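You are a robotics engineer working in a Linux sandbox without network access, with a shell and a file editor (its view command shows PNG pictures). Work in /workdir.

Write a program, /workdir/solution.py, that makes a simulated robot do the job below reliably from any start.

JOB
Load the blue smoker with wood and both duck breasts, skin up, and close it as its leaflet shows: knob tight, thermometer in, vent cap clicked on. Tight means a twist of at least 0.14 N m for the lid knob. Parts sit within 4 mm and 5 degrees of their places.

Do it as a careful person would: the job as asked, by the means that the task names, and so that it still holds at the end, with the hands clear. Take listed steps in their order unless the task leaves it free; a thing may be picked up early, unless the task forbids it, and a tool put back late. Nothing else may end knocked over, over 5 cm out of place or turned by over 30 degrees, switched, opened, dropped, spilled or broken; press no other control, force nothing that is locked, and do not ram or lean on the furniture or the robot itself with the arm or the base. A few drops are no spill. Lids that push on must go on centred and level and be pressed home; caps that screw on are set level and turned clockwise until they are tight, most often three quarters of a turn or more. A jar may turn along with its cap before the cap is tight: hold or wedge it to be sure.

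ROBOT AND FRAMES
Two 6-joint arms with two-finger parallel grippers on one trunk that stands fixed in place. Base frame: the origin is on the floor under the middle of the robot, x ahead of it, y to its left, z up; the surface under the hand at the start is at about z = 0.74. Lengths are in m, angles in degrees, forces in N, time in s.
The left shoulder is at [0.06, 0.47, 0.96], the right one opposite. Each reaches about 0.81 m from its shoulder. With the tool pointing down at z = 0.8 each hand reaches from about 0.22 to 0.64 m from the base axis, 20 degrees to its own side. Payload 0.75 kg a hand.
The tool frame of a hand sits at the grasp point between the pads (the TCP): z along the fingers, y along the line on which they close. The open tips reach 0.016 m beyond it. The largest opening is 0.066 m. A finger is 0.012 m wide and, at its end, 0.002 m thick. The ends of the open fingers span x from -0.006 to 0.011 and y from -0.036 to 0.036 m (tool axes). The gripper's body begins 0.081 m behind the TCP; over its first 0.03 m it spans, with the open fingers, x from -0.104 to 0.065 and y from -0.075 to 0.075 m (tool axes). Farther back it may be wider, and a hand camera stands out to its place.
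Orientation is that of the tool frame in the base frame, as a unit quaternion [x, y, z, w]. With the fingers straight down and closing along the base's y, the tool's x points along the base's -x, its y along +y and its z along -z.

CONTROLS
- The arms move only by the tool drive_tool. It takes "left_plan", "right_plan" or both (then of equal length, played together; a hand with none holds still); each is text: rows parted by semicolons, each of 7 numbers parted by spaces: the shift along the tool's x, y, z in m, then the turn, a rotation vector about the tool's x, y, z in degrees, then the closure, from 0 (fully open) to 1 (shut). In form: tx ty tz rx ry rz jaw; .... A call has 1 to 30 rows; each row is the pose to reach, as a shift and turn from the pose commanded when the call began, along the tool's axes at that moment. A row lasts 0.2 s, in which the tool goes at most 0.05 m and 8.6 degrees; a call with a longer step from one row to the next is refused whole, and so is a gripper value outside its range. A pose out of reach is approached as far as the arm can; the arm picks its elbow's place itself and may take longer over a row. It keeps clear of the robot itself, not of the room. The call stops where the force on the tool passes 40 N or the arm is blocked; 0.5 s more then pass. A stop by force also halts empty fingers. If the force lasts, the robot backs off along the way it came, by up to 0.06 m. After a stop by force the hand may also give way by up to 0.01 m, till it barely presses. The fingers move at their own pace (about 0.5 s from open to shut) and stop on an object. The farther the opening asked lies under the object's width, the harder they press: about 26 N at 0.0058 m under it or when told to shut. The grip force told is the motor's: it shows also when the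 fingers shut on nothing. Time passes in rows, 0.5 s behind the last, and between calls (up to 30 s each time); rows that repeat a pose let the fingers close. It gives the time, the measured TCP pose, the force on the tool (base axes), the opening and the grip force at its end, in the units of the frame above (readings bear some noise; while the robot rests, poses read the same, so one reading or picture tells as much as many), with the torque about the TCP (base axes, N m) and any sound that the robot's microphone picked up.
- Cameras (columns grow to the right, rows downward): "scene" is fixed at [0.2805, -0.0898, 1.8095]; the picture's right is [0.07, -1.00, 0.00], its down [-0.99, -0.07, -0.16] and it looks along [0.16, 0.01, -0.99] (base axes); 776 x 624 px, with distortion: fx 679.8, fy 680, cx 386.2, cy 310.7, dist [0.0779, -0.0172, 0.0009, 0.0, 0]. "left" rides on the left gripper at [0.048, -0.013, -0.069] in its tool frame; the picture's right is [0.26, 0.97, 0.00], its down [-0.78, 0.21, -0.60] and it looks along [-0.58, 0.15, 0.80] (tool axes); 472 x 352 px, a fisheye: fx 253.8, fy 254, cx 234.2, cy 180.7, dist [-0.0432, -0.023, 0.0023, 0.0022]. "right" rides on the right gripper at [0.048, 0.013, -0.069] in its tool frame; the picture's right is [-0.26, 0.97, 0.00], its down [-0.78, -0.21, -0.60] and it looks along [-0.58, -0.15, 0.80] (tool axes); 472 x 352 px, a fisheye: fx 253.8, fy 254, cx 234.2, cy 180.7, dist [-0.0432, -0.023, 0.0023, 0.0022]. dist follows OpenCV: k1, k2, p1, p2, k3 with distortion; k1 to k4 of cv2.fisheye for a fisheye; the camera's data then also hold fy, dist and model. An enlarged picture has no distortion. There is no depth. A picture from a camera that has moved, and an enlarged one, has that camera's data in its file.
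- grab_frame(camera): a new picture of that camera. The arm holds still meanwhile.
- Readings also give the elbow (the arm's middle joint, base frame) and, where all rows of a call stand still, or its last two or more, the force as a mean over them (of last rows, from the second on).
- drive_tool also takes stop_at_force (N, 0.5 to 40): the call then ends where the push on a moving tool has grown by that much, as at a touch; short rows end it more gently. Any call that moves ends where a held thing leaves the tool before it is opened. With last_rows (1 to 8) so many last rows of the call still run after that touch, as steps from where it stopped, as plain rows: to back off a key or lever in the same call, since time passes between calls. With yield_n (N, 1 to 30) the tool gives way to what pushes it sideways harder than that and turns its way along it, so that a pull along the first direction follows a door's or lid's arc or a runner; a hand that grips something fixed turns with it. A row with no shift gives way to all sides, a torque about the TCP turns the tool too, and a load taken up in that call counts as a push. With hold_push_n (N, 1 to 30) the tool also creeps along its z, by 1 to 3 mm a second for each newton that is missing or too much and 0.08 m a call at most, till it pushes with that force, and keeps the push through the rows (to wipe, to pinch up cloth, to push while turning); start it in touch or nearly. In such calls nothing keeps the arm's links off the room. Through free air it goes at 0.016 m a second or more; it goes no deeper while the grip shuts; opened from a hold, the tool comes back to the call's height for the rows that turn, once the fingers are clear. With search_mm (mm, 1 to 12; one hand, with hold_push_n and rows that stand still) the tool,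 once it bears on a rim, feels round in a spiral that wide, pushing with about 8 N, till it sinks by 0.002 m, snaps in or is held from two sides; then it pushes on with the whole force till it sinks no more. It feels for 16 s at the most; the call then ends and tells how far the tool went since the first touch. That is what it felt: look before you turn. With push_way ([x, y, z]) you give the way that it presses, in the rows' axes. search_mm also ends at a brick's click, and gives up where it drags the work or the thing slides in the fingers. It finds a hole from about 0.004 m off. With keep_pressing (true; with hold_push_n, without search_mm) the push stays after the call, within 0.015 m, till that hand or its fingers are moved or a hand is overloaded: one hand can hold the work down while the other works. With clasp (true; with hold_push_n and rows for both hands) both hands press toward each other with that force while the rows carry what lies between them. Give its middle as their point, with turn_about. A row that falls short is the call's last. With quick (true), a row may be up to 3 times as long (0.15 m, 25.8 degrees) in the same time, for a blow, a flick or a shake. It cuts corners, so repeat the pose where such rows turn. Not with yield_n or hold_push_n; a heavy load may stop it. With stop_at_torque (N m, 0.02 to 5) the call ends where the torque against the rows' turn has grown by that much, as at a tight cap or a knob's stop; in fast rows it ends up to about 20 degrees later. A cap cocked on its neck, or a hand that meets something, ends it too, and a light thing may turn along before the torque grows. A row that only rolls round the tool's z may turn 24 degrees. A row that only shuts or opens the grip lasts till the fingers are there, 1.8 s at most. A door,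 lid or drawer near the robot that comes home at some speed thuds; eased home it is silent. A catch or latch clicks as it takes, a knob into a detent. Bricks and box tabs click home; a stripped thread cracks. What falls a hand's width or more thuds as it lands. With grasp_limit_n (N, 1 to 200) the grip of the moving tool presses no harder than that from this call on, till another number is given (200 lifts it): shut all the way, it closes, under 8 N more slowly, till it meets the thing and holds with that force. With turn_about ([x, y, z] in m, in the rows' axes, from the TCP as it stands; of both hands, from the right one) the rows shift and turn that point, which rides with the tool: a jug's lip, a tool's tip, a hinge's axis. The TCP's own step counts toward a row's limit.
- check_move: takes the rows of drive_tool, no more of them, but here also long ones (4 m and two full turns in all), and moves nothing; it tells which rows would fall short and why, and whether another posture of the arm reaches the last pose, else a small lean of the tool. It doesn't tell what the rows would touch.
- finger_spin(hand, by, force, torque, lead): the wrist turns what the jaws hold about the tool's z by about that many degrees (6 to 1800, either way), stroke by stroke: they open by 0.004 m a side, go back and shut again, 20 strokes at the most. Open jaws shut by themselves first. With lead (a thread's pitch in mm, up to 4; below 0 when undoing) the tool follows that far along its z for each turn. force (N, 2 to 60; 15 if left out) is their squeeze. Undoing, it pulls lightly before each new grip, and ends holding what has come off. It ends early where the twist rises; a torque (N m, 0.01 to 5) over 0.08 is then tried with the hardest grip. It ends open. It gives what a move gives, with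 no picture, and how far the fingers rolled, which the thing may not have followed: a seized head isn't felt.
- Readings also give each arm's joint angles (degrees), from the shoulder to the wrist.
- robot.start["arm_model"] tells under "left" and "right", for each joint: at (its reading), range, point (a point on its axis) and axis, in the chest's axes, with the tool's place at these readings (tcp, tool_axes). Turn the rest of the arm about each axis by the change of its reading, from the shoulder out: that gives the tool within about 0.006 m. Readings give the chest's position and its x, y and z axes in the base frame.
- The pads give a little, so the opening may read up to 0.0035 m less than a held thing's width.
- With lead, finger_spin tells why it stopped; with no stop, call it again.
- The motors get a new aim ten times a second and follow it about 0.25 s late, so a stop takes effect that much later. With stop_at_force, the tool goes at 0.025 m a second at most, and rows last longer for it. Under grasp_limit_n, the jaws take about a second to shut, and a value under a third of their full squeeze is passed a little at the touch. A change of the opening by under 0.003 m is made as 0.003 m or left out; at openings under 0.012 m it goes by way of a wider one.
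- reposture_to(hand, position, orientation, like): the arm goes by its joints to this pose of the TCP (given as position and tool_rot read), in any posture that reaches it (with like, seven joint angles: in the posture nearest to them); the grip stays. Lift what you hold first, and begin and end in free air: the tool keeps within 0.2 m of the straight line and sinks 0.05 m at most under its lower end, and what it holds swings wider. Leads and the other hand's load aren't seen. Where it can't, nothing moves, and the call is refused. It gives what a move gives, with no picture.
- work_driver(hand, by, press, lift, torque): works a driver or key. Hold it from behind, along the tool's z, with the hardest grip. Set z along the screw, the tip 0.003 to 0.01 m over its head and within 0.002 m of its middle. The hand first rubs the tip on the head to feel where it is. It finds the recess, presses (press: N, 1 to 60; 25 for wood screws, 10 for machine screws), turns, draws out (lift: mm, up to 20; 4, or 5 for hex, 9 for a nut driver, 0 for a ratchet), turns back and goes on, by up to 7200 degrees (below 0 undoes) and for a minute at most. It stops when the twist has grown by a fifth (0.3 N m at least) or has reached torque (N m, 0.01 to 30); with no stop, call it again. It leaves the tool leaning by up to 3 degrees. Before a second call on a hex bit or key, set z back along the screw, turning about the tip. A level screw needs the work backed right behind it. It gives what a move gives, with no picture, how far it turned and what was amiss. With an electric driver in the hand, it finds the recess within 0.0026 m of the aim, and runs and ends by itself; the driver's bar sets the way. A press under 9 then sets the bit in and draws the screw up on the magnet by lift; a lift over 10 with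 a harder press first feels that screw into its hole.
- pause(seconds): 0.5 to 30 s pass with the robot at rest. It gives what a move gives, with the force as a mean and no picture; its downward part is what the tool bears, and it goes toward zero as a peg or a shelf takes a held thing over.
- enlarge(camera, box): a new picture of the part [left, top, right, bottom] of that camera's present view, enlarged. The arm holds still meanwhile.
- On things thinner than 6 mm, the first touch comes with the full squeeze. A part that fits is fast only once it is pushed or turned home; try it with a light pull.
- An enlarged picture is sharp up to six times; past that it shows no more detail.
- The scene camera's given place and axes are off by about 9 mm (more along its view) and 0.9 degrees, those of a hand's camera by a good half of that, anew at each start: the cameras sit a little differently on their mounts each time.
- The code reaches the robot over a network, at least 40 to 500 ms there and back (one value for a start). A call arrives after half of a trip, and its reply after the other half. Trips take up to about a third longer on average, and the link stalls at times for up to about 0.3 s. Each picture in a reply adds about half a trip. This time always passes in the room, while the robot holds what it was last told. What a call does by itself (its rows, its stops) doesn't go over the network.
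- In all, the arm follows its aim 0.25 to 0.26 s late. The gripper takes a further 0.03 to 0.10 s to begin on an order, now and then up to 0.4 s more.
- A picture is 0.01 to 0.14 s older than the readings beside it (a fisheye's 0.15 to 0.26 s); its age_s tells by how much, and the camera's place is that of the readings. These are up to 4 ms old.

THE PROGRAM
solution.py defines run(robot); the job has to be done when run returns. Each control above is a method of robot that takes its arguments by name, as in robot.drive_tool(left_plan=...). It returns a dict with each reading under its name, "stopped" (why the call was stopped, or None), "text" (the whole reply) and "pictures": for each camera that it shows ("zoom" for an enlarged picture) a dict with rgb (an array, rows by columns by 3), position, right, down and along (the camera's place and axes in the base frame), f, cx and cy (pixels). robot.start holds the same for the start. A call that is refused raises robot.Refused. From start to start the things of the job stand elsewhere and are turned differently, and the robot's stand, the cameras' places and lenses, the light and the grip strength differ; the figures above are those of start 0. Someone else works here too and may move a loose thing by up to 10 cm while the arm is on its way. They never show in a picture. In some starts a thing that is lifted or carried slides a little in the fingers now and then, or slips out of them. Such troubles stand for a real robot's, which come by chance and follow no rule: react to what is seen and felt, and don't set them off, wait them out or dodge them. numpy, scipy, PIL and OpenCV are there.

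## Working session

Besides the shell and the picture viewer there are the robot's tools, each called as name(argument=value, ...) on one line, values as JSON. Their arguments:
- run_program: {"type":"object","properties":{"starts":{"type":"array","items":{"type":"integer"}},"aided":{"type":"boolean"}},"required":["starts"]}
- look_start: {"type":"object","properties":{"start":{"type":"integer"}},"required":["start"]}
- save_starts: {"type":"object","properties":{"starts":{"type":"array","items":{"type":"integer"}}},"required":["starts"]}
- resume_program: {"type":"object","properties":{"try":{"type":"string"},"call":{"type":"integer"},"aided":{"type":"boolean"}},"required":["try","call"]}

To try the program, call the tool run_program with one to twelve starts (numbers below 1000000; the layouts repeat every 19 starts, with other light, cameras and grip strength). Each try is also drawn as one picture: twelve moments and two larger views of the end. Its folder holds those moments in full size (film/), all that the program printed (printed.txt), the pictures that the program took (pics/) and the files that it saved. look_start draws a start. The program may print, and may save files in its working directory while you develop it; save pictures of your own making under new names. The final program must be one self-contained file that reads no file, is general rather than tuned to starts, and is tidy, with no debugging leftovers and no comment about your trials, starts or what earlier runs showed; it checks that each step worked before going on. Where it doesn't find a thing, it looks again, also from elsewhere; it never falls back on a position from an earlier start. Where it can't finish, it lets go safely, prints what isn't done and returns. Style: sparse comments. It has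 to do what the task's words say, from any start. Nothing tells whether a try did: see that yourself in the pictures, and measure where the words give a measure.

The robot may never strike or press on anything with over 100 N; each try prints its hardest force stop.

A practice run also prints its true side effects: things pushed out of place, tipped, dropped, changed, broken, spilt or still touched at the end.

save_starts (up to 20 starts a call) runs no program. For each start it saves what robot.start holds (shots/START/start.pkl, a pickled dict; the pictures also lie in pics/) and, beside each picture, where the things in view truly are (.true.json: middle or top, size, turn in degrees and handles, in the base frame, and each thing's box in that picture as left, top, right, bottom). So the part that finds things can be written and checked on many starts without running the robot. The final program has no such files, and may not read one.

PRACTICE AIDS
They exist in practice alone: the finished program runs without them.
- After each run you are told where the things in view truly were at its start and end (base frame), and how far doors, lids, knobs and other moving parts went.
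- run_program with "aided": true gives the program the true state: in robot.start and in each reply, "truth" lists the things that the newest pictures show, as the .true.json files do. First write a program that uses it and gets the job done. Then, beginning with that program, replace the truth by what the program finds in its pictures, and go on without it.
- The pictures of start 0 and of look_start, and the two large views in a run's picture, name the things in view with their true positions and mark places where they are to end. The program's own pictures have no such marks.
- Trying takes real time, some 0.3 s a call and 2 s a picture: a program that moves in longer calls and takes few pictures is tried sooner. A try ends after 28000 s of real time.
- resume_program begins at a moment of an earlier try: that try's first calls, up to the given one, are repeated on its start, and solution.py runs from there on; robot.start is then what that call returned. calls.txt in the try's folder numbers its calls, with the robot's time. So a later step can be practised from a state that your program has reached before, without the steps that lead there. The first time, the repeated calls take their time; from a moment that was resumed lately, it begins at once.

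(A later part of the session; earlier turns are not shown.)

```bash
cd /workdir/src; cat h_plan.py i_hands.py
```

```text
# ---------------------------------------------------------------- grasps and places

class Hold:
    """The tool's pose on a thing, with the fingertips at a point."""

    def __init__(self, point, R, width, room, cost):
        self.point, self.T, self.cost = point, pose(point - R @ TIP, R), cost
        self.width, self.opening, self.release = width, min(OPEN, width + 2 * room), min(OPEN, width + 7)
        self.least = max(1.2, min(width - 4, 0.8 * width))
        self.note = round(yaw_of(R @ DOWN)), round(tilt_of(R @ DOWN)), room  # DEV


def holds(point, widths, lean, tilts=(0,), rooms=(8, 4.5)):
    """Holds for each direction of the closing line in widths that lean by up to lean and reach down to a point."""
    return [Hold(point + 4.8 * abs(ry(a)[0, 2]) * EZ, rz(yaw) @ rx(tilt) @ ry(-a) @ DOWN, width, room,
                 (a / 20) ** 2 + (tilt / 4) ** 2 + (room < 7))
            for yaw, width in widths.items() for a in range(-(lean // 10) * 5, lean + 1, 5)
            for tilt in tilts for room in rooms]


def slanted(z, widths):
    """Holds through a point of a thing's axis from all sides, for when it has tipped over."""
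    turns = [(rz(yaw) @ ry(a) @ DOWN, width) for yaw, width in widths.items() for a in range(-175, 180, 10)]
    return [Hold(z * EZ + 3 * R[:, 2], R, width, 7, 0) for R, width in turns]


def behind(side, R):
    """A hold with both fingers just behind a long side of the stand, to push it."""
    hand = apply(pose(22 * EZ - R @ TIP, R), hand_body(40).wire)
    y = 24.5 - (side * hand[hand[:, 2] < 43, 1]).min()
    return Hold(np.array([0, side * y, 22]), R, 40, 0, (tilt_of(R @ DOWN) / 20) ** 2)


def all_round(width, step=15):
    return dict.fromkeys(range(0, 360, step), width)


SIDEWAYS, BLOCK_WIDTHS = (0, -3, 3, -6, 6), {-3: 26.5, 87: 30.3, 177: 26.5, 267: 30.3}
HOLDS = {
    "block": holds((0, 0, 3.5), BLOCK_WIDTHS, 30),
    "duck": holds((0, 0, 4), {0: 50, 180: 50}, 40, SIDEWAYS),
    "guard": holds((0, 0, 28.5), {90: 12, 270: 12}, 45, SIDEWAYS, (10,)),
    "grid": holds((0, 0, 10), {0: 3, 180: 3}, 45, SIDEWAYS, (10,)),
    "lid": holds((0, 0, 42), all_round(6), 35, rooms=(10,)),
    "knob": holds((0, 0, 13), all_round(36), 0),
    "cap": holds((0, 0, 5), all_round(24), 0),
    "thermometer": holds((0, 0, 41), all_round(36), 0),
    "stand": holds((0, 0, 18), {0: 44, 180: 44}, 40),
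}
SLANTED = {"block": slanted(8.5, BLOCK_WIDTHS), "cap": slanted(8.5, all_round(24, 45)),
           "knob": slanted(19, all_round(36, 45)), "thermometer": slanted(44.5, all_round(36, 45))}
for _hold in HOLDS["knob"]:
    _hold.T[:2, 3] = 0
CAP_TOP = holds((0, 0, 17), all_round(0), 0, rooms=(17,))
LONG_WALLS = [hold for x in (-66.5, 66.5) for hold in holds((x, 0, 49.5), {90: 3, 270: 3}, 45, SIDEWAYS, (8,))]
SHORT_WALLS = {z: [hold for y in (-101.5, 101.5) for hold in holds((0, y, z), {0: 3, 180: 3}, 30, SIDEWAYS, (7,))]
               for z in (42, 52)}
BEHIND = [behind(side, rx(side * a) @ ry(b) @ rz(yaw) @ DOWN)
          for side, a, b, yaw in itertools.product((-1, 1), range(-15, 31, 5), range(-20, 21, 5), (90, 270))]
BAR_ENDS = [hold for y in (-43, 43) for hold in holds((0, y, 28.5), {90: 12, 270: 12}, 45, SIDEWAYS, (10,))]


def strain(arm, T):
    """What a tool pose costs for being near the end of the arm's reach."""
    q = ik(arm.side, T) if T[2, 2] < -0.55 else None
    if q is None or q[2] < 41 or q[4] < 14 or q[4] > 115 or abs(q[5]) > 162:
        return np.inf
    return (max(0, 65 - q[2]) / 12) ** 2 + (max(0, abs(q[5]) - 140) / 15) ** 2 + (max(0, 30 - q[4]) / 10) ** 2


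def crowding(T, width, kind, place, layout):
    """What a tool pose costs for being near the thing it takes and those around."""
    hand = hand_body(round(width))
    if hand.lowest(T) < TABLE + 2 or HOUSING.lowest(T) < TABLE + 8:
        return np.inf
    gap = clearance(hand, T, layout, 8)
    return np.inf if gap < 2 or hand.gap(T, kind, place, 2) < 1 else (8 - gap) ** 2 / 10


def plan_move(arms, sort, start, goals, before, after, limit=40.0):
    """The cheapest (cost, arm, hold, goal) that takes a thing from start to one of the goals, or None."""
    kind, options, best, picks = KINDS[sort], [], None, {}
    tipped = start is not None and is_tipped(start)
    for arm, hold in itertools.product(arms, SLANTED.get(sort, []) if tipped else HOLDS[sort]):
        cost = hold.cost + (strain(arm, start @ hold.T) if start is not None else 0)
        if tipped:
            cost += (tilt_of(start @ hold.T @ pose(R=DOWN)) / 30) ** 2 + (20 * (start @ hold.T)[2, 1]) ** 2
        if cost < limit:
            options += [(cost + strain(arm, goal @ hold.T), arm, hold, goal) for goal in goals
                        if abs((goal @ hold.T)[2, 1]) < 0.2]
    for cost, arm, hold, goal in sorted(options, key=lambda option: option[0]):
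        if cost >= limit:
            break
        if start is not None:
            if hold not in picks:
                picks[hold] = crowding(start @ hold.T, hold.opening, kind, start, before)
            cost += picks[hold]
        if cost < limit:
            cost += crowding(goal @ hold.T, hold.release, kind, goal, after)
        if cost < limit - 0.2 and (start is None or arm.path(raised(start @ hold.T, 70), raised(goal @ hold.T, 70), 60)):
            best, limit = (cost, arm, hold, goal), cost - 0.3
    return best


def plan_touch(arms, thing, choices, layout):
    """The best (arm, hold) for working on a thing where it is."""
    def cost(option):
        arm, hold = option
        T = thing.place() @ hold.T
        return hold.cost + strain(arm, T) + (8 - clearance(hand_body(round(hold.opening)), T, layout, 8)) ** 2 / 10

    best = min(itertools.product(arms, choices), key=cost)
    if cost(best) == np.inf:
        raise Trouble(f"no hand reaches the {thing.sort}")
    return best


def plan_drag(arms, thing, choices, goal, layout):
    """The (arm, hold, pose) that slides a thing farthest toward a goal with the least strain."""
    start, options, best, limit = thing.place(), [], None, np.inf
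    way = between(start, goal)
    for arm, hold in itertools.product(arms, choices):
        worst = 0
        for share in np.linspace(0, 1, 13):
            worst = max(worst, strain(arm, nudge(start, share * way) @ hold.T))
            if worst == np.inf:
                break
            pushing = (start[:3, :3] @ hold.point)[:2] @ way[:2] < 0
            if share * norm(way[:2]) > 15 or share == 1:
                cost = hold.cost / 2 + worst + 3 * worst ** 2 + 2 * pushing + 25 * (1 - share)
                options.append((cost, arm, hold, nudge(start, share * way)))
    for cost, arm, hold, end in sorted(options, key=lambda option: option[0]):
        for T in (start, end):
            if cost < limit:
                cost += crowding(T @ hold.T, hold.opening, thing.kind, T, layout)
        if cost < limit:
            best, limit = (arm, hold, end), cost
    if not best:
        raise Trouble(f"no hand can slide the {thing.sort}")
    return best


# ---------------------------------------------------------------- handling

WEIGHTS = {"pan": 12, "lid": 4.6, "guard": 1.8, "duck": 1.6, "stand": 1.3, "grid": 0.7}  # N
GRIPS = {"duck": 5, "cap": 3}  # N; anything else takes the full grip
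DEPTHS = {"guard": 17, "grid": 15.5, "lid": 7, "knob": 8, "cap": 10.5, "thermometer": 34}  # from first touch to seat
UNGUIDED, PEGS = ("block", "guard", "duck"), ("knob", "thermometer")


class Hands(Survey):
    """Taking, carrying, sliding and setting down."""

    def confirm(self, arm, thing):
        self.belief.blur(thing.name, [0.4, 0.4, 0, 0, 0, 0.4])
        if not self.look(arm, thing)[thing]:
            thing.misses += 1
            raise Trouble(f"the {thing.sort} is not where it was")

    def approach(self, arm, thing, hold):
        """Brings the open hand over a thing; returns what gives the tool pose at a height above the hold."""
        def aim(height=0.0):
            return raised(thing.place() @ hold.T, height)

        trace("GRASP", thing.name, arm.name, hold.note, thing.place()[:3, 3])  # DEV
        planned, arm.hold = thing.place(), hold
        arm.jump(arm.over(aim(), max(915, aim(90)[2, 3])))
        arm.open()
        self.look(arm)
        arm.jaw = 1 - hold.opening / OPEN
        for height in (55, 22):
            arm.go(aim(height))
            self.confirm(arm, thing)
            if norm(between(planned, thing.place())[:3 if thing.sort in ROUND else 6]) > 20:
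                raise Trouble(f"the {thing.sort} stands otherwise than planned")
        return aim

    def enclose(self, arm, thing, hold):
        aim = self.approach(arm, thing, hold)
        arm.go(aim(7), 8)
        arm.settle(aim(7), 1.0)
        if arm.creep(aim())[2] < -4.5:
            for other in HOLDS.get(thing.sort, []):
                other.cost += abs(other.T[:3, 1] @ hold.T[:3, 1])
            raise Trouble(f"the fingers meet something beside the {thing.sort}")
        arm.settle(aim())
        self.look(arm, thing); audit(self, thing, None); trace("  grasp miss", between(aim(), arm.place()))  # DEV

    def grip(self, arm, thing):
        most = arm.hold.width + (7 if thing.sort == "pan" else 3)
        arm.shut(GRIPS.get(thing.sort, 200))
        if arm.width > most and thing.sort in GRIPS:  # a light grip stalls if the fingertips rub on something
            arm.creep(raised(arm.place(), 2.5))
            arm.shut(GRIPS[thing.sort])
        if not arm.hold.least < arm.width < most:
            raise Trouble(f"the fingers closed to {arm.width:.0f} mm on the {thing.sort}")

    def grasp(self, arm, thing, hold):
        self.enclose(arm, thing, hold)
        self.grip(arm, thing)
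        thing.origin = thing.parent, self.belief[thing.name]
        relative = inv(arm.place()) @ thing.place()
        relative[1, 3] -= apply(relative, hold.point)[1]
        thing.attach(arm, relative, [1.2, 1, 1.2, 1.5, 2, 1.5])
        arm.held = thing

    def mislay(self, thing):
        """Notes that a thing has to be sought somewhere below where it was."""
        T = thing.place()
        floor = heights(apply(T, [thing.kind.middle]), self.layout(thing))[0]
        thing.attach(None, raised(T, floor - thing.kind.lowest(T)), [5] * 6)
        thing.lose()

    def let_go(self, arm, parent, z, shift=2.0, spin=2.0):
        thing, arm.held = arm.held, None
        if parent or tilt_of(thing.place()) < 10:
            thing.rest(parent, z, shift, spin)
        else:
            self.mislay(thing)
        arm.relax()
        arm.open(arm.hold.release)
        arm.go(raised(arm.place(), 50), 12)
        if thing.found:
            self.look(arm, thing)
            audit(self, thing, thing.parent)  # DEV

    def check_load(self, arm, *things):
        """Looks at how the held thing sits, and at some other things."""
        thing = arm.held
        if arm.width < arm.hold.least:
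            raise Trouble(f"the {thing.sort} slipped out")
        self.belief.blur(thing.name, [0.25, 0.1, 0.25, 0.3, 0.5, 0.2])
        shares = self.look(arm, *things)
        if things and thing.kind.size.max() > 100:
            audit(self, thing, things[0])  # DEV
            self.belief.blur(thing.name, [1.5, 1.5, 0.3, 0, 0, 0.8])
            for other, share in self.look_from_above(*things, thing).items():
                shares[other] += share
        for other in things:
            if not shares[other] and self.in_view(self.shot, other) > 0.3:
                other.misses += 1
                raise Trouble(f"the {other.sort} is not where it was")
        if things and not shares[thing] and not thing.unseen:  # after one fresh grip it is set in by feel
            thing.unseen = True
            raise Trouble(f"the {thing.sort} is not seen in the hand")
        return shares[thing]

    def carry(self, arm, goal, margin):
        """Takes the held thing to a tool pose, as low as what stands on the way allows."""
        thing, start = arm.held, arm.place()
        layout, hand = self.layout(thing), hand_body(round(arm.width))

        def is_clear(tool):
            T = tool @ self.belief[thing.name]
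            points = apply(T, thing.kind.wire)
            return (clearance(thing.kind, T, layout, margin) >= margin and clearance(hand, tool, layout, 14) >= 14
                    and (points[:, 2].min() > TABLE + 50 or self.room_at(points) > 15))

        for z in max(start[2, 3], goal[2, 3]) + np.arange(0, 150, 12):
            path = arm.path(at_height(start, z), at_height(goal, z))
            if path and all(is_clear(arm.place(q)) for q in path):
                if z > start[2, 3] + 2:
                    arm.go(at_height(start, z), 15)
                arm.go(at_height(goal, z), 20)
                if z > goal[2, 3] + 2:
                    arm.go(goal, 12)
                return
        raise Trouble(f"there is no way for the {thing.sort}")

    def hover(self, arm, aim, parent, height, via=()):
        """Lifts the held thing and brings it over its place, by way of some points as far as they are in reach."""
        thing = arm.held
        arm.load = -WEIGHTS.get(thing.sort, 0) * EZ
        arm.go(raised(arm.place(), 22), 8)
        margin = 14 if self.check_load(arm) else 35
        for point in via:
            stop = nudge(aim(height), np.r_[point - (aim() @ self.belief[thing.name])[:2, 3], np.zeros(4)])
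            if strain(arm, stop) < np.inf:
                self.carry(arm, stop, margin)
        self.carry(arm, aim(height), margin)
        if parent:
            self.belief.blur(parent.blocks[-1], [0.7, 0.7, 0, 0, 0, 0.3])
        for _ in range(3):
            self.check_load(arm, *[parent] * bool(parent))
            audit(self, thing, parent)  # DEV
            miss = between(arm.place(), aim(height))
            if norm(miss[:2]) < 2.5 and norm(miss[3:]) < 1.5:
                break
            arm.go(aim(height), 8)

    def line_up(self, arm, aim, parent, height):
        """Brings the held thing closely over its place."""
        foot = self.belief[arm.held.name][:3, 3]
        if norm((aim(height) - arm.place())[:3, 3]) > 5:
            arm.go(aim(height), 10)
        for _ in range(3):
            arm.settle(aim(height), point=foot)
            self.check_load(arm, parent)
            audit(self, arm.held, parent)  # DEV
            if norm(between(arm.place() @ pose(foot), aim(height) @ pose(foot))[[0, 1, 5]]) < 0.9:
                break

    def lower(self, arm, aim, height, stir=0.0):
        """Sets the held thing down from a height above its place, feeling for it; tells how high it came to rest."""
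        foot = self.belief[arm.held.name][:3, 3]
        if stir:
            arm.creep(aim(height - 3), foot, learn=False)
            height -= 11
            miss = arm.creep(aim(height), foot, stir, learn=False)
            trace("  stirred to", round(height, 1), "miss", miss)  # DEV
            if miss[2] < -4:
                return height - miss[2]
        for height in np.linspace(height, -2.5, int(height / 6) + 3)[1:]:
            miss = arm.creep(aim(height), foot, learn=False)
            trace("  lowered to", round(height, 1), "miss", miss)  # DEV
            if miss[2] < -4:
                break
        return height - miss[2]

    def seat(self, arm, aim, parent):
        """Lowers the held thing into its seat, feeling for the way in."""
        sort = arm.held.sort
        depth, peg = DEPTHS.get(sort, 0), sort in PEGS
        gap = depth + 4.5 + peg if depth else 7
        for stir in (2, 3.5, 4.5):
            self.line_up(arm, aim, parent, gap)
            rest = self.lower(arm, aim, gap, stir * (sort not in PEGS + UNGUIDED))
            trace("REST", sort, rest)  # DEV
            if peg and rest > 3:
                arm.press(6, **{"search_mm": 4} if rest > depth - 5 - depth / 10 else {})
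                rest = (arm.place() - aim())[2, 3]
                trace("REST after search", rest)  # DEV
            if sort in ("grid", "lid") and rest < 5.5:
                self.belief.blur(arm.held.name, [2] * 6)
                self.look(arm)
                trace("LEVEL", sort, round(rest, 1), turn_of(arm.held.place())[:2], round(tilt_of(arm.held.place()), 1)); audit(self, arm.held, parent)  # DEV
                if rest < 4.8 and tilt_of(arm.held.place()) < 90:
                    return
            elif rest < (9 if sort in UNGUIDED else max(4.2, depth / 2)):
                if sort in UNGUIDED:
                    self.line_up(arm, aim, parent, max(rest, 0) + 0.5)
                return
        raise Trouble(f"the {sort} does not go into its seat")

    def put(self, arm, parent, goal, via=()):
        """Carries the held thing to a pose on the table or on another thing and lets it go there."""
        thing = arm.held

        def aim(above=0.0):
            return raised((parent.place() @ goal if parent else goal) @ inv(self.belief[thing.name]), above)

        miss = between(arm.place(), aim())
        if parent and thing.sort in UNGUIDED and norm(miss[:3]) < 9 and norm(miss[3:]) < 12:
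            self.check_load(arm, parent)
            self.line_up(arm, aim, parent, 2)
        elif parent:
            self.hover(arm, aim, parent, max(parent.kind.size[2] + 15 - goal[2, 3], 20))
            self.seat(arm, aim, parent)
        else:
            self.hover(arm, aim, None, 22, via)
            self.lower(arm, aim, 22)
        self.let_go(arm, parent, goal[2, 3])

    def set_aside(self, thing, plan, via=()):
        _, arm, hold, goal = plan
        self.grasp(arm, thing, hold)
        self.put(arm, None, goal, via)

    def drag(self, thing, choices, goal):
        arm, hold, end = plan_drag(self.arms, thing, choices, goal, self.layout(thing))
        self.grasp(arm, thing, hold)
        aim = end @ inv(self.belief[thing.name])
        arm.load = unit(arm.place()[:3, 3] - aim[:3, 3]) * WEIGHTS[thing.sort]
        with suppress(Trouble):
            way = between(arm.place(), aim)
            if norm(way[:2]) > 40:
                arm.go(nudge(aim, -way * 25 / norm(way[:2])), 10)
            arm.go(aim, 6)
        self.let_go(arm, None, TABLE, 5, 4)

    def shove(self, thing, choices, goal):
        """Slides a light thing with the fingers behind it."""
        choices = [hold for hold in choices if hold.point @ (inv(thing.place()) @ goal)[:3, 3] < 0]
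        arm, hold, end = plan_drag(self.arms, thing, choices, goal, self.layout(thing))
        aim = self.approach(arm, thing, hold)
        arm.go(aim(), 6)
        arm.go(end @ hold.T, 4)
        thing.attach(None, end, [3, 3, 0.3, 0.2, 0.2, 5])
        arm.go(arm.over(arm.place(), TABLE + 120), 10)
        self.look(arm, thing)
```

```bash
cd /workdir/src; cat k_job.py z_run.py; cat ../dev/build.sh; cat ../dev/main_a.py
```

```text
# ---------------------------------------------------------------- making room

TURNS = {"block": (0, 180), "guard": (0, 180), "grid": (0, 180), "knob": range(0, 360, 45), "cap": range(0, 360, 45)}
RIGHTING = 74  # as far as a hand can tip over next to the table


def seats(slot, base, near=None):
    """The poses that fill a slot of a bearer at base, or only the one nearest to a pose."""
    sort, _, y, z = slot
    poses = [base @ flat(0, y, yaw, z) for yaw in TURNS.get(sort, (0,))]
    return poses if near is None else [min(poses, key=lambda T: norm(between(near, T)))]


def postures(thing, spot):
    """Ways to set a thing down on a spot, as an extra cost and poses; a tipped thing is turned toward upright."""
    T = thing.place()
    if not is_tipped(T):
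        return [(0, [spot])]

    def turned(turns):
        return [thing.kind.lying(rz(yaw) @ R @ T[:3, :3], *spot[:3, 3]) for R in turns for yaw in range(0, 360, 30)]

    if tilt_of(T) > 150:
        return [(0, turned([turn(RIGHTING * T[:3, :3] @ rz(a)[:, 0]) for a in range(0, 360, 45)]))]
    righted = turn(min(RIGHTING, tilt_of(T)) * unit(np.cross(T[:3, 2], EZ)))
    return [(0, turned([righted]))] * (thing.sort != "thermometer") + [(10, turned([np.eye(3)]))]


class Bench(Hands):
    """The pan is too heavy to lift and too far off to load, so it is slid nearer through a cleared lane."""

    bench = home = None

    def choose_bench(self):
        pan = self.things["pan"].place()
        board, grid = (apply(thing.place(), thing.kind.wire)[:, 1] for thing in map(self.things.get, ("board", "grid")))
        start = pan[1, 3]
        y = min(np.clip(grid.max() + 86, 0, 25), board.min() - 84)
        if y - 45 < start < y + 7 and start > -130:
            y = start
        self.bench = flat(298, y, -90)

    def lane(self):
        (x, start), y = self.things["pan"].place()[:2, 3], self.bench[1, 3]
        return Body([box((x - 112, x + 112), (min(y - 80, start), max(y + 76, start + 1)), (TABLE, TABLE + 62)),
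                     box((182, max(x, 415)), (y - 80, y + 76), (TABLE, TABLE + 62))]), np.eye(4)

    def delivery(self, thing, spot, layout):
        """What it will cost to bring a thing, or what it bears, from a spot into the smoker."""
        cost, smoker = 0, [(PLATFORM, np.eye(4)), (KINDS["pan"], self.bench)]
        for part in self.things.values():
            slots = [slot for slot in SLOTS if slot[0] == part.sort]
            if slots and part.rides(thing):
                base = raised(self.bench, 55 * (slots[0][1] == "lid"))
                plan = plan_move(self.arms, part.sort, spot @ inv(thing.place()) @ part.place(),
                                 seats(slots[0], base)[:3], layout + smoker, smoker)
                cost += plan[0] if plan else np.inf
        return cost

    def spots(self, thing, layout, rather_not=()):
        """Free spots on the table near the robot with what they cost, the best first."""
        here, found = thing.place(), []
        yaws = {"guard": (0, -90, 90, 180), "stand": (-90,), "grid": (-90, 90)}.get(thing.sort, (yaw_of(here),))
        for x, y, yaw in itertools.product(range(215, 440, 15), range(-500, 460, 15), yaws):
            spot = flat(x, y, yaw)
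            outline = apply(spot, thing.kind.wire)
            cost = norm((spot - here)[:2, 3]) / 100 + abs(wrap(yaw - yaw_of(here))) / 90
            if outline[:, 0].min() > 200 and self.is_bare(outline):
                gap = min(body.gap_to(apply(inv(T), outline), 40) for body, T in layout)
                if gap > (8 if thing.sort == "guard" else 13):
                    cost += sum(3 * (body.gap_to(apply(inv(T), outline), 40) < 22) for body, T in rather_not)
                    found.append((cost + ((40 - gap) / 14) ** 2, spot))
        return sorted(found, key=lambda item: item[0])

    def hurdle(self, thing, spot, layout):
        """How high a thing has to be lifted on the straight way to a spot."""
        here = thing.place()
        foot = thing.kind.middle + patch(0, 0, 0, *thing.kind.size[:2] / 2 + 8)
        ends = [apply(T, foot) for T in (here, spot)]
        way = np.linspace(*ends, int(norm(spot[:2, 3] - here[:2, 3]) / 12) + 2)[1:].reshape(-1, 3)
        return max(0, heights(way[way[:, 0] > 185], layout).max() - thing.kind.lowest(here))

    def plan_aside(self, thing, keep_free, movable=(), reserve=False):
        """The best plan to set a thing aside so that it can be fetched later, or None."""
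        layout, best, limit = self.layout(thing, *movable), None, 40
        loose = [(other.kind, other.place()) for other in movable
                 if clearance(other.kind, other.place(), keep_free) > 12]
        spots = self.spots(thing, layout + keep_free, loose)
        for cost, spot in spots[:120:8] if is_tipped(thing.place()) else spots:
            if cost < limit:
                cost += self.hurdle(thing, spot, layout) / 4
            for extra, goals in postures(thing, spot):
                if cost + extra < limit and clearance(thing.kind, spot, layout + keep_free) > 8:
                    plan = plan_move(self.arms, thing.sort, None if reserve else thing.place(), goals, layout, layout,
                                     limit - cost - extra)
                    total = cost + extra + plan[0] + self.delivery(thing, spot, layout) if plan else np.inf
                    if total < limit:
                        best, limit = plan, total - 1.5
        return best

    def clear_lane(self):
        """Takes the next thing out of the pan's way; tells whether there was one."""
        pan, guard, grid = (self.things[name] for name in ("pan", "guard", "grid"))
        small = [thing for thing in self.known() if not thing.parent and not thing.slot
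                 and thing.kind.size.max() < (120 if thing.place()[2, 3] < TABLE + 4 else 100)]
        keep_free = [self.lane()]
        in_lane = [thing for thing in small + [grid, guard] if not thing.parent
                   and clearance(thing.kind, thing.place(), keep_free) < (-3 if thing is grid else 10)]
        if guard in in_lane:
            plan = self.plan_aside(guard, keep_free, small, True)
            if plan:
                keep_free.append((guard.kind, plan[3]))
        for thing in small + in_lane:
            if thing in in_lane or clearance(thing.kind, thing.place(), keep_free) < 10:
                plan = self.plan_aside(thing, keep_free[:1] if thing is guard else keep_free)
                if thing is guard and thing.place()[0, 3] > 500 and (not plan or plan[0] > 9):
                    self.drag(thing, BAR_ENDS, nudge(thing.place(), np.r_[-130, np.zeros(5)]))
                elif plan:
                    self.set_aside(thing, plan)
                else:
                    raise Trouble(f"there is no room for the {thing.sort}")
                return True
        for thing in small:
            if not is_tipped(thing.place()) and self.delivery(thing, thing.place(), self.layout(thing, pan)) == np.inf:
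                plan = self.plan_aside(thing, keep_free)
                if plan:
                    self.set_aside(thing, plan)
                    return True
        return False

    def fetch_pan(self):
        """Does the next step of bringing the pan to where the hands can load it; tells whether there was one."""
        pan = self.things["pan"]
        (x, y), far = pan.place()[:2, 3], pan.place()[0, 3] > 450
        if far or self.bench is None:
            self.choose_bench()
        goal = self.bench
        if x < goal[0, 3] + 20 and abs(y - goal[1, 3]) < 25 and abs(wrap(yaw_of(pan.place()) + 90)) < 15:
            return False
        if not self.clear_lane():
            if abs(y - goal[1, 3]) > (7 if far else 20):
                board, slant = self.things["board"], 0.15 * abs(y - goal[1, 3])
                nearest = min(x, apply(board.place(), board.kind.wire)[:, 0].max() + 118) if far else goal[0, 3]
                self.drag(pan, LONG_WALLS, flat(np.clip(nearest, x - slant, x + slant), goal[1, 3], -90))
            else:
                self.drag(pan, SHORT_WALLS[52 if self.things["grid"].slot else 42], goal)
        return True

    def stand_is_home(self, shift, spin):
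        miss = between(self.things["stand"].place(), self.home)
        return norm(miss[:2]) < shift and abs(miss[5]) < spin

    def return_stand(self):
        """Carries the stand round the smoker toward where it stood, or shoves it the last bit that no grip allows."""
        stand, pan = self.things["stand"], self.things["pan"]
        here, layout, home = stand.place(), self.layout(stand), self.home
        yaw = yaw_of(home) + np.clip(wrap(yaw_of(pan.place()) - yaw_of(home), 180), -22, 22)
        shifts = itertools.product(range(-60, 120, 4), range(-160, 161, 20))
        for shift in sorted(shifts, key=lambda shift: np.hypot(shift[0], 3 * shift[1])):
            spot = flat(*home[:2, 3] + shift, yaw)
            way = between(here, spot)
            if clearance(stand.kind, spot, layout) < 2 or norm(way) < 10:
                continue
            if -75 < way[0] < -8 and abs(way[1]) < 11 and abs(way[5]) < 12:
                return self.shove(stand, BEHIND, spot)
            if stand.kind.gap(spot, pan.kind, pan.place(), 50) > 47:
                plan = plan_move(self.arms, "stand", here, [spot], layout, layout, 8)
                if plan:
                    side = pan.place()[1, 3] + np.clip(here[1, 3] - pan.place()[1, 3], -140, 140)
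                    return self.set_aside(stand, plan, [(T[0, 3], side) for T in (here, spot)])
        raise Trouble("no hand can bring the stand back")

    def move_aside(self, things):
        for thing in things:
            plan = self.plan_aside(thing, [])
            if plan:
                return self.set_aside(thing, plan)
        raise Trouble(f"no hand can bring the {things[0].sort}")

    def free_hand(self, arm):
        """Puts down what a hand still holds: where it was, on a free spot or else right below."""
        thing = arm.held
        if thing:
            with suppress(Trouble):
                self.grip(arm, thing)
                self.put(arm, *thing.origin)
        if arm.held:
            with suppress(Trouble):
                self.grip(arm, thing)
                layout = self.layout(thing)
                for _, spot in self.spots(thing, layout):
                    T = spot @ arm.hold.T
                    if strain(arm, T) + crowding(T, arm.hold.release, thing.kind, spot, layout) < 6:
                        self.put(arm, None, spot)
                        break
        if arm.held:
            with suppress(Trouble):
                while arm.width > arm.hold.least and arm.creep(raised(arm.place(), -8), learn=False)[2] > -5:
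                    pass
            self.mislay(thing)
            arm.held = None
        if arm.jaw == 1:
            arm.open(max(arm.width + 7, arm.hold.release))


# ---------------------------------------------------------------- the job

class Job(Bench):
    tight = snapped = False
    latest, returns = None, 0

    def open_slots(self):
        return [slot for slot in SLOTS if all(thing.slot != slot for thing in self.things.values())]

    def strays(self):
        """The things that lie in or on the smoker but not in their places."""
        pan = self.things["pan"]
        return [thing for thing in self.known() if not thing.slot and thing is not pan
                and (abs(apply(inv(pan.place()) @ thing.place(), thing.kind.middle)) < pan.kind.high + 200 * EZ).all()]

    def load(self, slot):
        """Brings the part that is easiest to fetch into a slot, or first to where a hand can fetch it."""
        bearer = self.things[slot[1]]
        strays, plans = self.strays(), []
        parts = [thing for thing in strays or self.known() if thing.sort == slot[0] and not thing.slot]
        if strays:
            parts = sorted(parts, key=lambda thing: norm((thing.place() - seats(slot, bearer.place())[0])[:2, 3]))[:1]
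        for thing in parts:
            goals = seats(slot, bearer.place(), thing.place() if thing.parent is bearer else None)
            if is_tipped(thing.place()):
                goals = [goals[0] @ pose(R=rz(a)) for a in range(0, 360, 30) if thing.sort == "thermometer"]
            layout, ribs = self.layout(thing), (RIBS, self.things["pan"].place())
            plan = plan_move(self.arms, thing.sort, thing.place(), goals, layout + [ribs], layout)
            if plan:
                plans.append((plan, thing))
        if not parts and not strays:
            for thing in self.things.values():
                thing.sought = False
            raise Trouble(f"the {slot[0]} is nowhere to be seen")
        if not plans:
            stand = self.things["stand"]
            return self.move_aside([stand if thing.rides(stand) else thing for thing in parts or strays])
        (_, arm, hold, goal), thing = min(plans, key=lambda item: item[0][0])
        goal = inv(bearer.place()) @ goal
        self.grasp(arm, thing, hold)
        self.put(arm, bearer, goal)
        thing.slot, thing.tries, self.latest = slot, thing.tries + 1, thing.sort
        if thing.sort == "lid":  # it hides the pan, so it stands for the whole smoker from here on
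            thing.rest(None, TABLE + slot[3], 1, 0.5)
            thing.kind = CLOSED
            bearer.attach(thing, flat(0, 0, 0, -slot[3]), [0.7, 0.7, 0.2, 0.1, 0.1, 0.4])

    def inspect(self):
        """Measures the parts last put in; one that is off its place has to be put in again."""
        root = self.things[self.things["pan"].blocks[-1]]
        parts = [thing for thing in self.known() if thing.sort == self.latest and thing.slot and thing is not root]
        shot = self.zoom(apply(root.place(), root.kind.wire), 25)
        self.belief.blur(root.name, [1.5, 1.5, 0, 0, 0, 0.7])
        self.locate(shot, self.scene_camera, ["scene"], root, 0.3)
        for thing in parts:
            self.belief.blur(thing.name, [2, 2, 0, 0, 0, 1.5])
            seen = self.locate(shot, self.scene_camera, ["scene"], thing, 0.4)
            T = self.belief[thing.name]
            shift, spin = np.hypot(T[0, 3], T[1, 3] - thing.slot[2]), abs(wrap(yaw_of(T), 180)) * (thing.sort not in ROUND)
            trace("INSPECT", thing.name, round(seen, 2), T[:3, 3], round(shift, 1), round(spin, 1)); audit(self, thing, thing.parent)  # DEV
            if not seen or shift > min(3.6, 2.3 + 0.3 * thing.tries) or spin > min(4.5, 2.9 + 0.4 * thing.tries):
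                print(f"The {thing.sort} is {shift:.1f} mm and {spin:.1f} degrees off its place.")
                thing.slot = None
                if not seen:
                    thing.lose()
        keep(shot)  # DEV

    def tighten(self):
        """Runs the knob down in long strokes, then turns it on in small steps until the twist is enough."""
        knob = self.things["knob"]
        knob.attach(knob.parent, flat(0, 0, 0, 42), [0.3, 0.3, 1.5, 0.2, 0.2, 1])
        arm, hold = plan_touch(self.arms, knob, HOLDS["knob"], self.layout(knob))
        self.enclose(arm, knob, hold)
        for _ in range(9):
            arm.roll(-150 - arm.q[5], 20)
            self.grip(arm, knob)
            if not arm.roll(280, 10, stop_at_torque=0.1):
                trace("STROKE stop", arm.q[5], arm.twist())  # DEV
                for _ in range(15):
                    arm.roll(1.5, 2)
                    trace("  twist", round(arm.q[5], 1), round(arm.twist(), 2))  # DEV
                    if arm.twist() > 0.3:
                        self.tight = True
                        break
            arm.open(hold.opening)
            if self.tight:
                knob.rest(knob.parent, 40, 0.3, 1)
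                return self.rise(arm, 930)
        raise Trouble("the knob does not get tight")

    def snap(self):
        """Presses the cap home with the shut fingers."""
        cap = self.things["cap"]
        arm, hold = plan_touch(self.arms, cap, CAP_TOP, self.layout(cap))
        aim = self.approach(arm, cap, hold)
        arm.shut(200)
        arm.go(aim(5), 8)
        arm.settle(aim(5))
        arm.creep(aim(), learn=False)
        arm.clicked = False
        for force in (10, 16, 23, 30):
            arm.press(force)
            self.snapped = arm.clicked
            if self.snapped:
                cap.rest(cap.parent, 40, 0.3, 1)
                return self.rise(arm, 930)
        raise Trouble("the cap does not click on")

    def step(self):
        """Looks at the table and does what is next; tells whether there was anything to do."""
        self.survey()
        if self.things["stand"].origin is None:
            self.home = self.things["stand"].place()
        if self.latest:
            self.inspect()
        slots = self.open_slots()
        save_state(self, slots[:1])  # DEV
        if not self.things["lid"].slot and self.fetch_pan():
            return True
        if self.things["knob"].slot and not self.tight:
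            self.tighten()
        elif self.things["cap"].slot and not self.snapped:
            self.snap()
        elif slots:
            self.load(slots[0])
        elif self.returns < 5 and not self.stand_is_home(45, 27):
            self.returns += 1
            self.return_stand()
        else:
            return False
        return True

    def left_to_do(self):
        return ([f"put in the {slot[0]}" for slot in self.open_slots()]
                + ["tighten the knob"] * (not self.tight) + ["click the cap on"] * (not self.snapped)
                + ["put the stand back"] * (self.home is not None and not self.stand_is_home(50, 30)))


def do_job(job):
    troubles = (Trouble, job.robot.Refused)
    failures = 0
    for _ in range(80):
        try:
            if not job.step():
                break
            failures = 0
        except troubles as trouble:
            print(f"Setback: {trouble}.")
            trace("!!!", trouble)  # DEV
            failures += 1
            for arm in job.arms:
                if arm.hold and not arm.parked:
                    arm.hold.cost += 1.5
                with suppress(*troubles):
                    job.free_hand(arm)
            if failures > 5:
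                break
    with suppress(*troubles):
        job.park_arms()
    print("Not done: " + ", ".join(job.left_to_do()) + "." if job.left_to_do() else "The smoker is loaded and closed.")


def run(robot):
    do_job(Job(robot))
#!/bin/bash
# build.sh [dev main [RUN CALL]]  -> solution.py ; without argument the final file
cd /workdir
if [ -n "$1" ]; then cat src/[a-y]_*.py dev/devpre.py dev/$1 > solution.py; if [ -n "$2" ]; then echo "RESUME=('$2',$3)" >> solution.py; else echo "RESUME=None" >> solution.py; fi; else cat src/[a-z]_*.py | grep -v '# DEV$' > solution.py; fi
python3 -c "import ast;ast.parse(open('/workdir/solution.py').read())" && wc -l solution.py

def run(robot):
    robot=Spy(robot)
    j=_JOB[0]=load_state(Job,robot,*RESUME) if RESUME else Job(robot)
    do_job(j); trace('END real',round(time.time()-_T0),'cpu',round(time.process_time()))
```

```bash
cd /workdir; cat dev/ed.py; cat dev/rep.sh; cat dev/tr.sh; cat dev/devpre.py; cat dev/b1.py; ls runs | tail -20; df -h /workdir | tail -1
```

```text
def sub(p,*pairs):
    p='/workdir/src/'+p; s=open(p).read()
    for a,b in zip(pairs[::2],pairs[1::2]):
        assert s.count(a)==1,(p,a,s.count(a))
        s=s.replace(a,b)
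    open(p,'w').write(s)
#!/bin/bash
# rep.sh RUNDIRPREFIX : short report
for d in /workdir/runs/$1*; do echo "== $d"; grep -E "GRASP|REST|INSPECT|!!!|END|STROKE|twist|stopped" $d/trace.txt | sed -E 's/([0-9]\.[0-9])[0-9]+/\1/g; s/ +/ /g' | cut -c1-${2:-110}; done
#!/bin/bash
# tr.sh RUN from to [regex] [cols]
awk -v a=$2 -v b=$3 '$1>=a && $1<=b' /workdir/runs/$1*/trace.txt | grep -E "${4:-.}" | sed -E 's/([0-9]\.[0-9]{2})[0-9]+/\1/g; s/ +/ /g; s/\[ /[/g' | cut -c1-${5:-170}
import pickle, time, os
np.set_printoptions(precision=1, suppress=True, linewidth=200)
DBG = []; _N = [0]; _TRUTH = []; _T0 = time.time()
NAMES={'smoker pan':'pan','cherry wood block':'block','drip guard':'guard','wire smoker grid':'grid','cured duck breast':'duck','smoker lid':'lid','lid thermometer':'thermometer','lid knob':'knob','vent cap':'cap','thermometer stand':'stand','narrow meat board':'board'}
_CALLS = [0]; _JOB = [None]
def trace(*a):
    with open('trace.txt', 'a') as f: print(_CALLS[0], *a, file=f)
def brief(r):
    t = r['text'].split('\n'); i = [k for k, l in enumerate(t) if l.startswith('chest axes')]
    return ' | '.join(l for l in (t[i[0] + 1:] if i else t) if not l.startswith(('truth', 'stops so far')))[:400]
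def mark(shot):
    _N[0] += 1; shot.n = _N[0]; return _N[0]
def keep(shot):
    if shot is None: return
    pickle.dump(dict(lens=shot.lens, T=shot.T, free=np.packbits(shot.free), dbg=[(u, w) for s, u, w in DBG if s is shot], truth=list(_TRUTH), state={t.name: (t.sort, t.place(), t.parent and t.parent.name) for t in _JOB[0].things.values()}, arms=[(a.q, a.width, a.place()) for a in _JOB[0].arms]), open('shot%03d.pkl' % shot.n, 'wb')); DBG.clear()
def tpose(t): return flat(t['centre'][0]*1000, t['centre'][1]*1000, t['yaw'], t['foot_top_z'][0]*1000)
def true_of(thing):
    c = [t for t in _TRUTH if NAMES.get(t['name']) == thing.sort]
    return min(c, key=lambda t: norm(np.array(t['centre'][:2]) * 1000 - thing.place()[:2, 3])) if c else None
def audit(world, thing, other):
    mid = lambda t: apply(t.place(), [0, 0, t.kind.size[2] / 2])
    a = true_of(thing); b = true_of(other) if isinstance(other, Thing) else None
    if not a: return
    e = mid(thing) - np.array(a['centre']) * 1000; dy = yaw_of(thing.place()) - a['yaw']; rel = ''
    if b:
        e = e - (mid(other) - np.array(b['centre']) * 1000); dy -= yaw_of(other.place()) - b['yaw']
        rel = 'true rel %s yaw %.1f' % (rz(-b['yaw']) @ (np.array(a['centre']) - b['centre']) * 1000 + [0, 0, (other.kind.size[2] - thing.kind.size[2]) / 2], wrap(a['yaw'] - b['yaw']))
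    trace('  AUDIT', thing.name, 'vs', other.name if b else 'world', 'err', e, 'yaw %.1f' % wrap(dy, 180), 'tilt est %.1f true' % tilt_of(thing.place()), a['tilt'], rel)
class Spy:
    def __init__(s, robot): s.robot = robot; s.start = robot.start; s.Refused = robot.Refused; _TRUTH[:] = robot.start.get('truth', [])
    def __getattr__(s, name):
        def call(**k):
            r = getattr(s.robot, name)(**k); _CALLS[0] += 1
            if 'truth' in r and r.get('pictures'): _TRUTH[:] = r['truth']
            return r
        return call
def seed_truth(job, truth, noise=0):
    count = {}
    for t in truth:
        sort = NAMES.get(t['name'])
        if not sort: continue
        count[sort] = count.get(sort, 0) + 1
        name = f'{sort} {count[sort]}' if sort in ('block', 'duck') else sort
        th = job.things[name]; th.attach(None, tpose(t), [1.5, 1.5, .3, .1, .1, 1.5])
    if not job.things['board'].found:
        a, b = (job.things[f'duck {k}'].place() for k in (1, 2)); m = (a + b)[:3, 3] / 2; d = (a - b)[:2, 3] * np.sign(b[1, 3] - a[1, 3])
        th = job.things['board']; th.attach(None, flat(m[0], m[1], np.degrees(np.arctan2(d[1], d[0]))), [1.5, 1.5, .3, .1, .1, 1.5])
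    for n in ('cap', 'thermometer'):
        th = job.things[n]; th.rest(job.things['stand'], th.place()[2, 3] - TABLE, .7, 1)
def save_state(job, tag):
    d = dict(calls=_CALLS[0], belief=job.belief.__dict__, things=[(t.name, {k: v for k, v in t.__dict__.items() if k not in ('belief', 'kind', 'parent', 'origin', 'sighting')}, t.parent and t.parent.name) for t in job.things.values()],
             arms=[{k: (v and v.name if k == 'held' else v) for k, v in a.__dict__.items() if k not in ('robot', 'belief', 'reply', 'hold')} for a in job.arms],
             job={k: v for k, v in job.__dict__.items() if isinstance(v, (np.ndarray, float, int, str)) and k != 'tones'}, lens=job.overview.lens)
    pickle.dump(d, open('state%03d.pkl' % _CALLS[0], 'wb')); trace('STATE', tag)
def load_state(cls, robot, run, call):
    import glob
    d = pickle.load(open(glob.glob('/workdir/runs/%s*/state%03d.pkl' % (run, call))[0], 'rb'))
    robot.start = dict(robot.start, pictures={'scene': d['lens']}); job = cls(robot); job.belief.__dict__.update(d['belief']); job.__dict__.update(d['job']); _CALLS[0] = d['calls']
    for n, v, _ in d['things']: job.things[n].__dict__.update(v)
    every = job.things | {a.name: a for a in job.arms}
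    for n, _, p in d['things']: job.things[n].parent = every.get(p)
    if job.things['pan'].parent: job.things['lid'].kind = CLOSED
    for a, v in zip(job.arms, d['arms']): a.__dict__.update(v); a.held = every.get(a.held); a.reply = robot.start
    return job
from bt import *
def rim(x,y,z,cue,w,n=(26,16)):
    return [l for s in (-1,1) for l in (line([s*x,-y+6,z],[s*x,y-6,z],-s*EX,cue,w,n[0]),line([-x+6,s*y,z],[x-6,s*y,z],-s*EY,cue,w,n[1]))]
def pan(marks): 
    k=KINDS['pan']; return Kind(k.size,k.tone,k.solids,k.outlines,marks)
if __name__=='__main__':
  bench('pan',{'base':(KINDS['pan'],0),'plat':(KINDS['pan'],1),'inner64.5':(pan(rim(64.5,99.5,62,DARKER,1)),1),'inner65':(pan(rim(65,100,62,DARKER,1)),1),'inner65.3':(pan(rim(65.3,100.3,62,DARKER,1)),1)},3)
029_start2
029_start4
030_start24
030_start40
031_start22
031_start26
031_start31
031_start36
032_start20
032_start21
032_start28
032_start33
033_start20
033_start25
033_start29
033_start37
034_start27
034_start30
034_start32
034_start38
/dev/vda        252G   13G   69G  16% /
```

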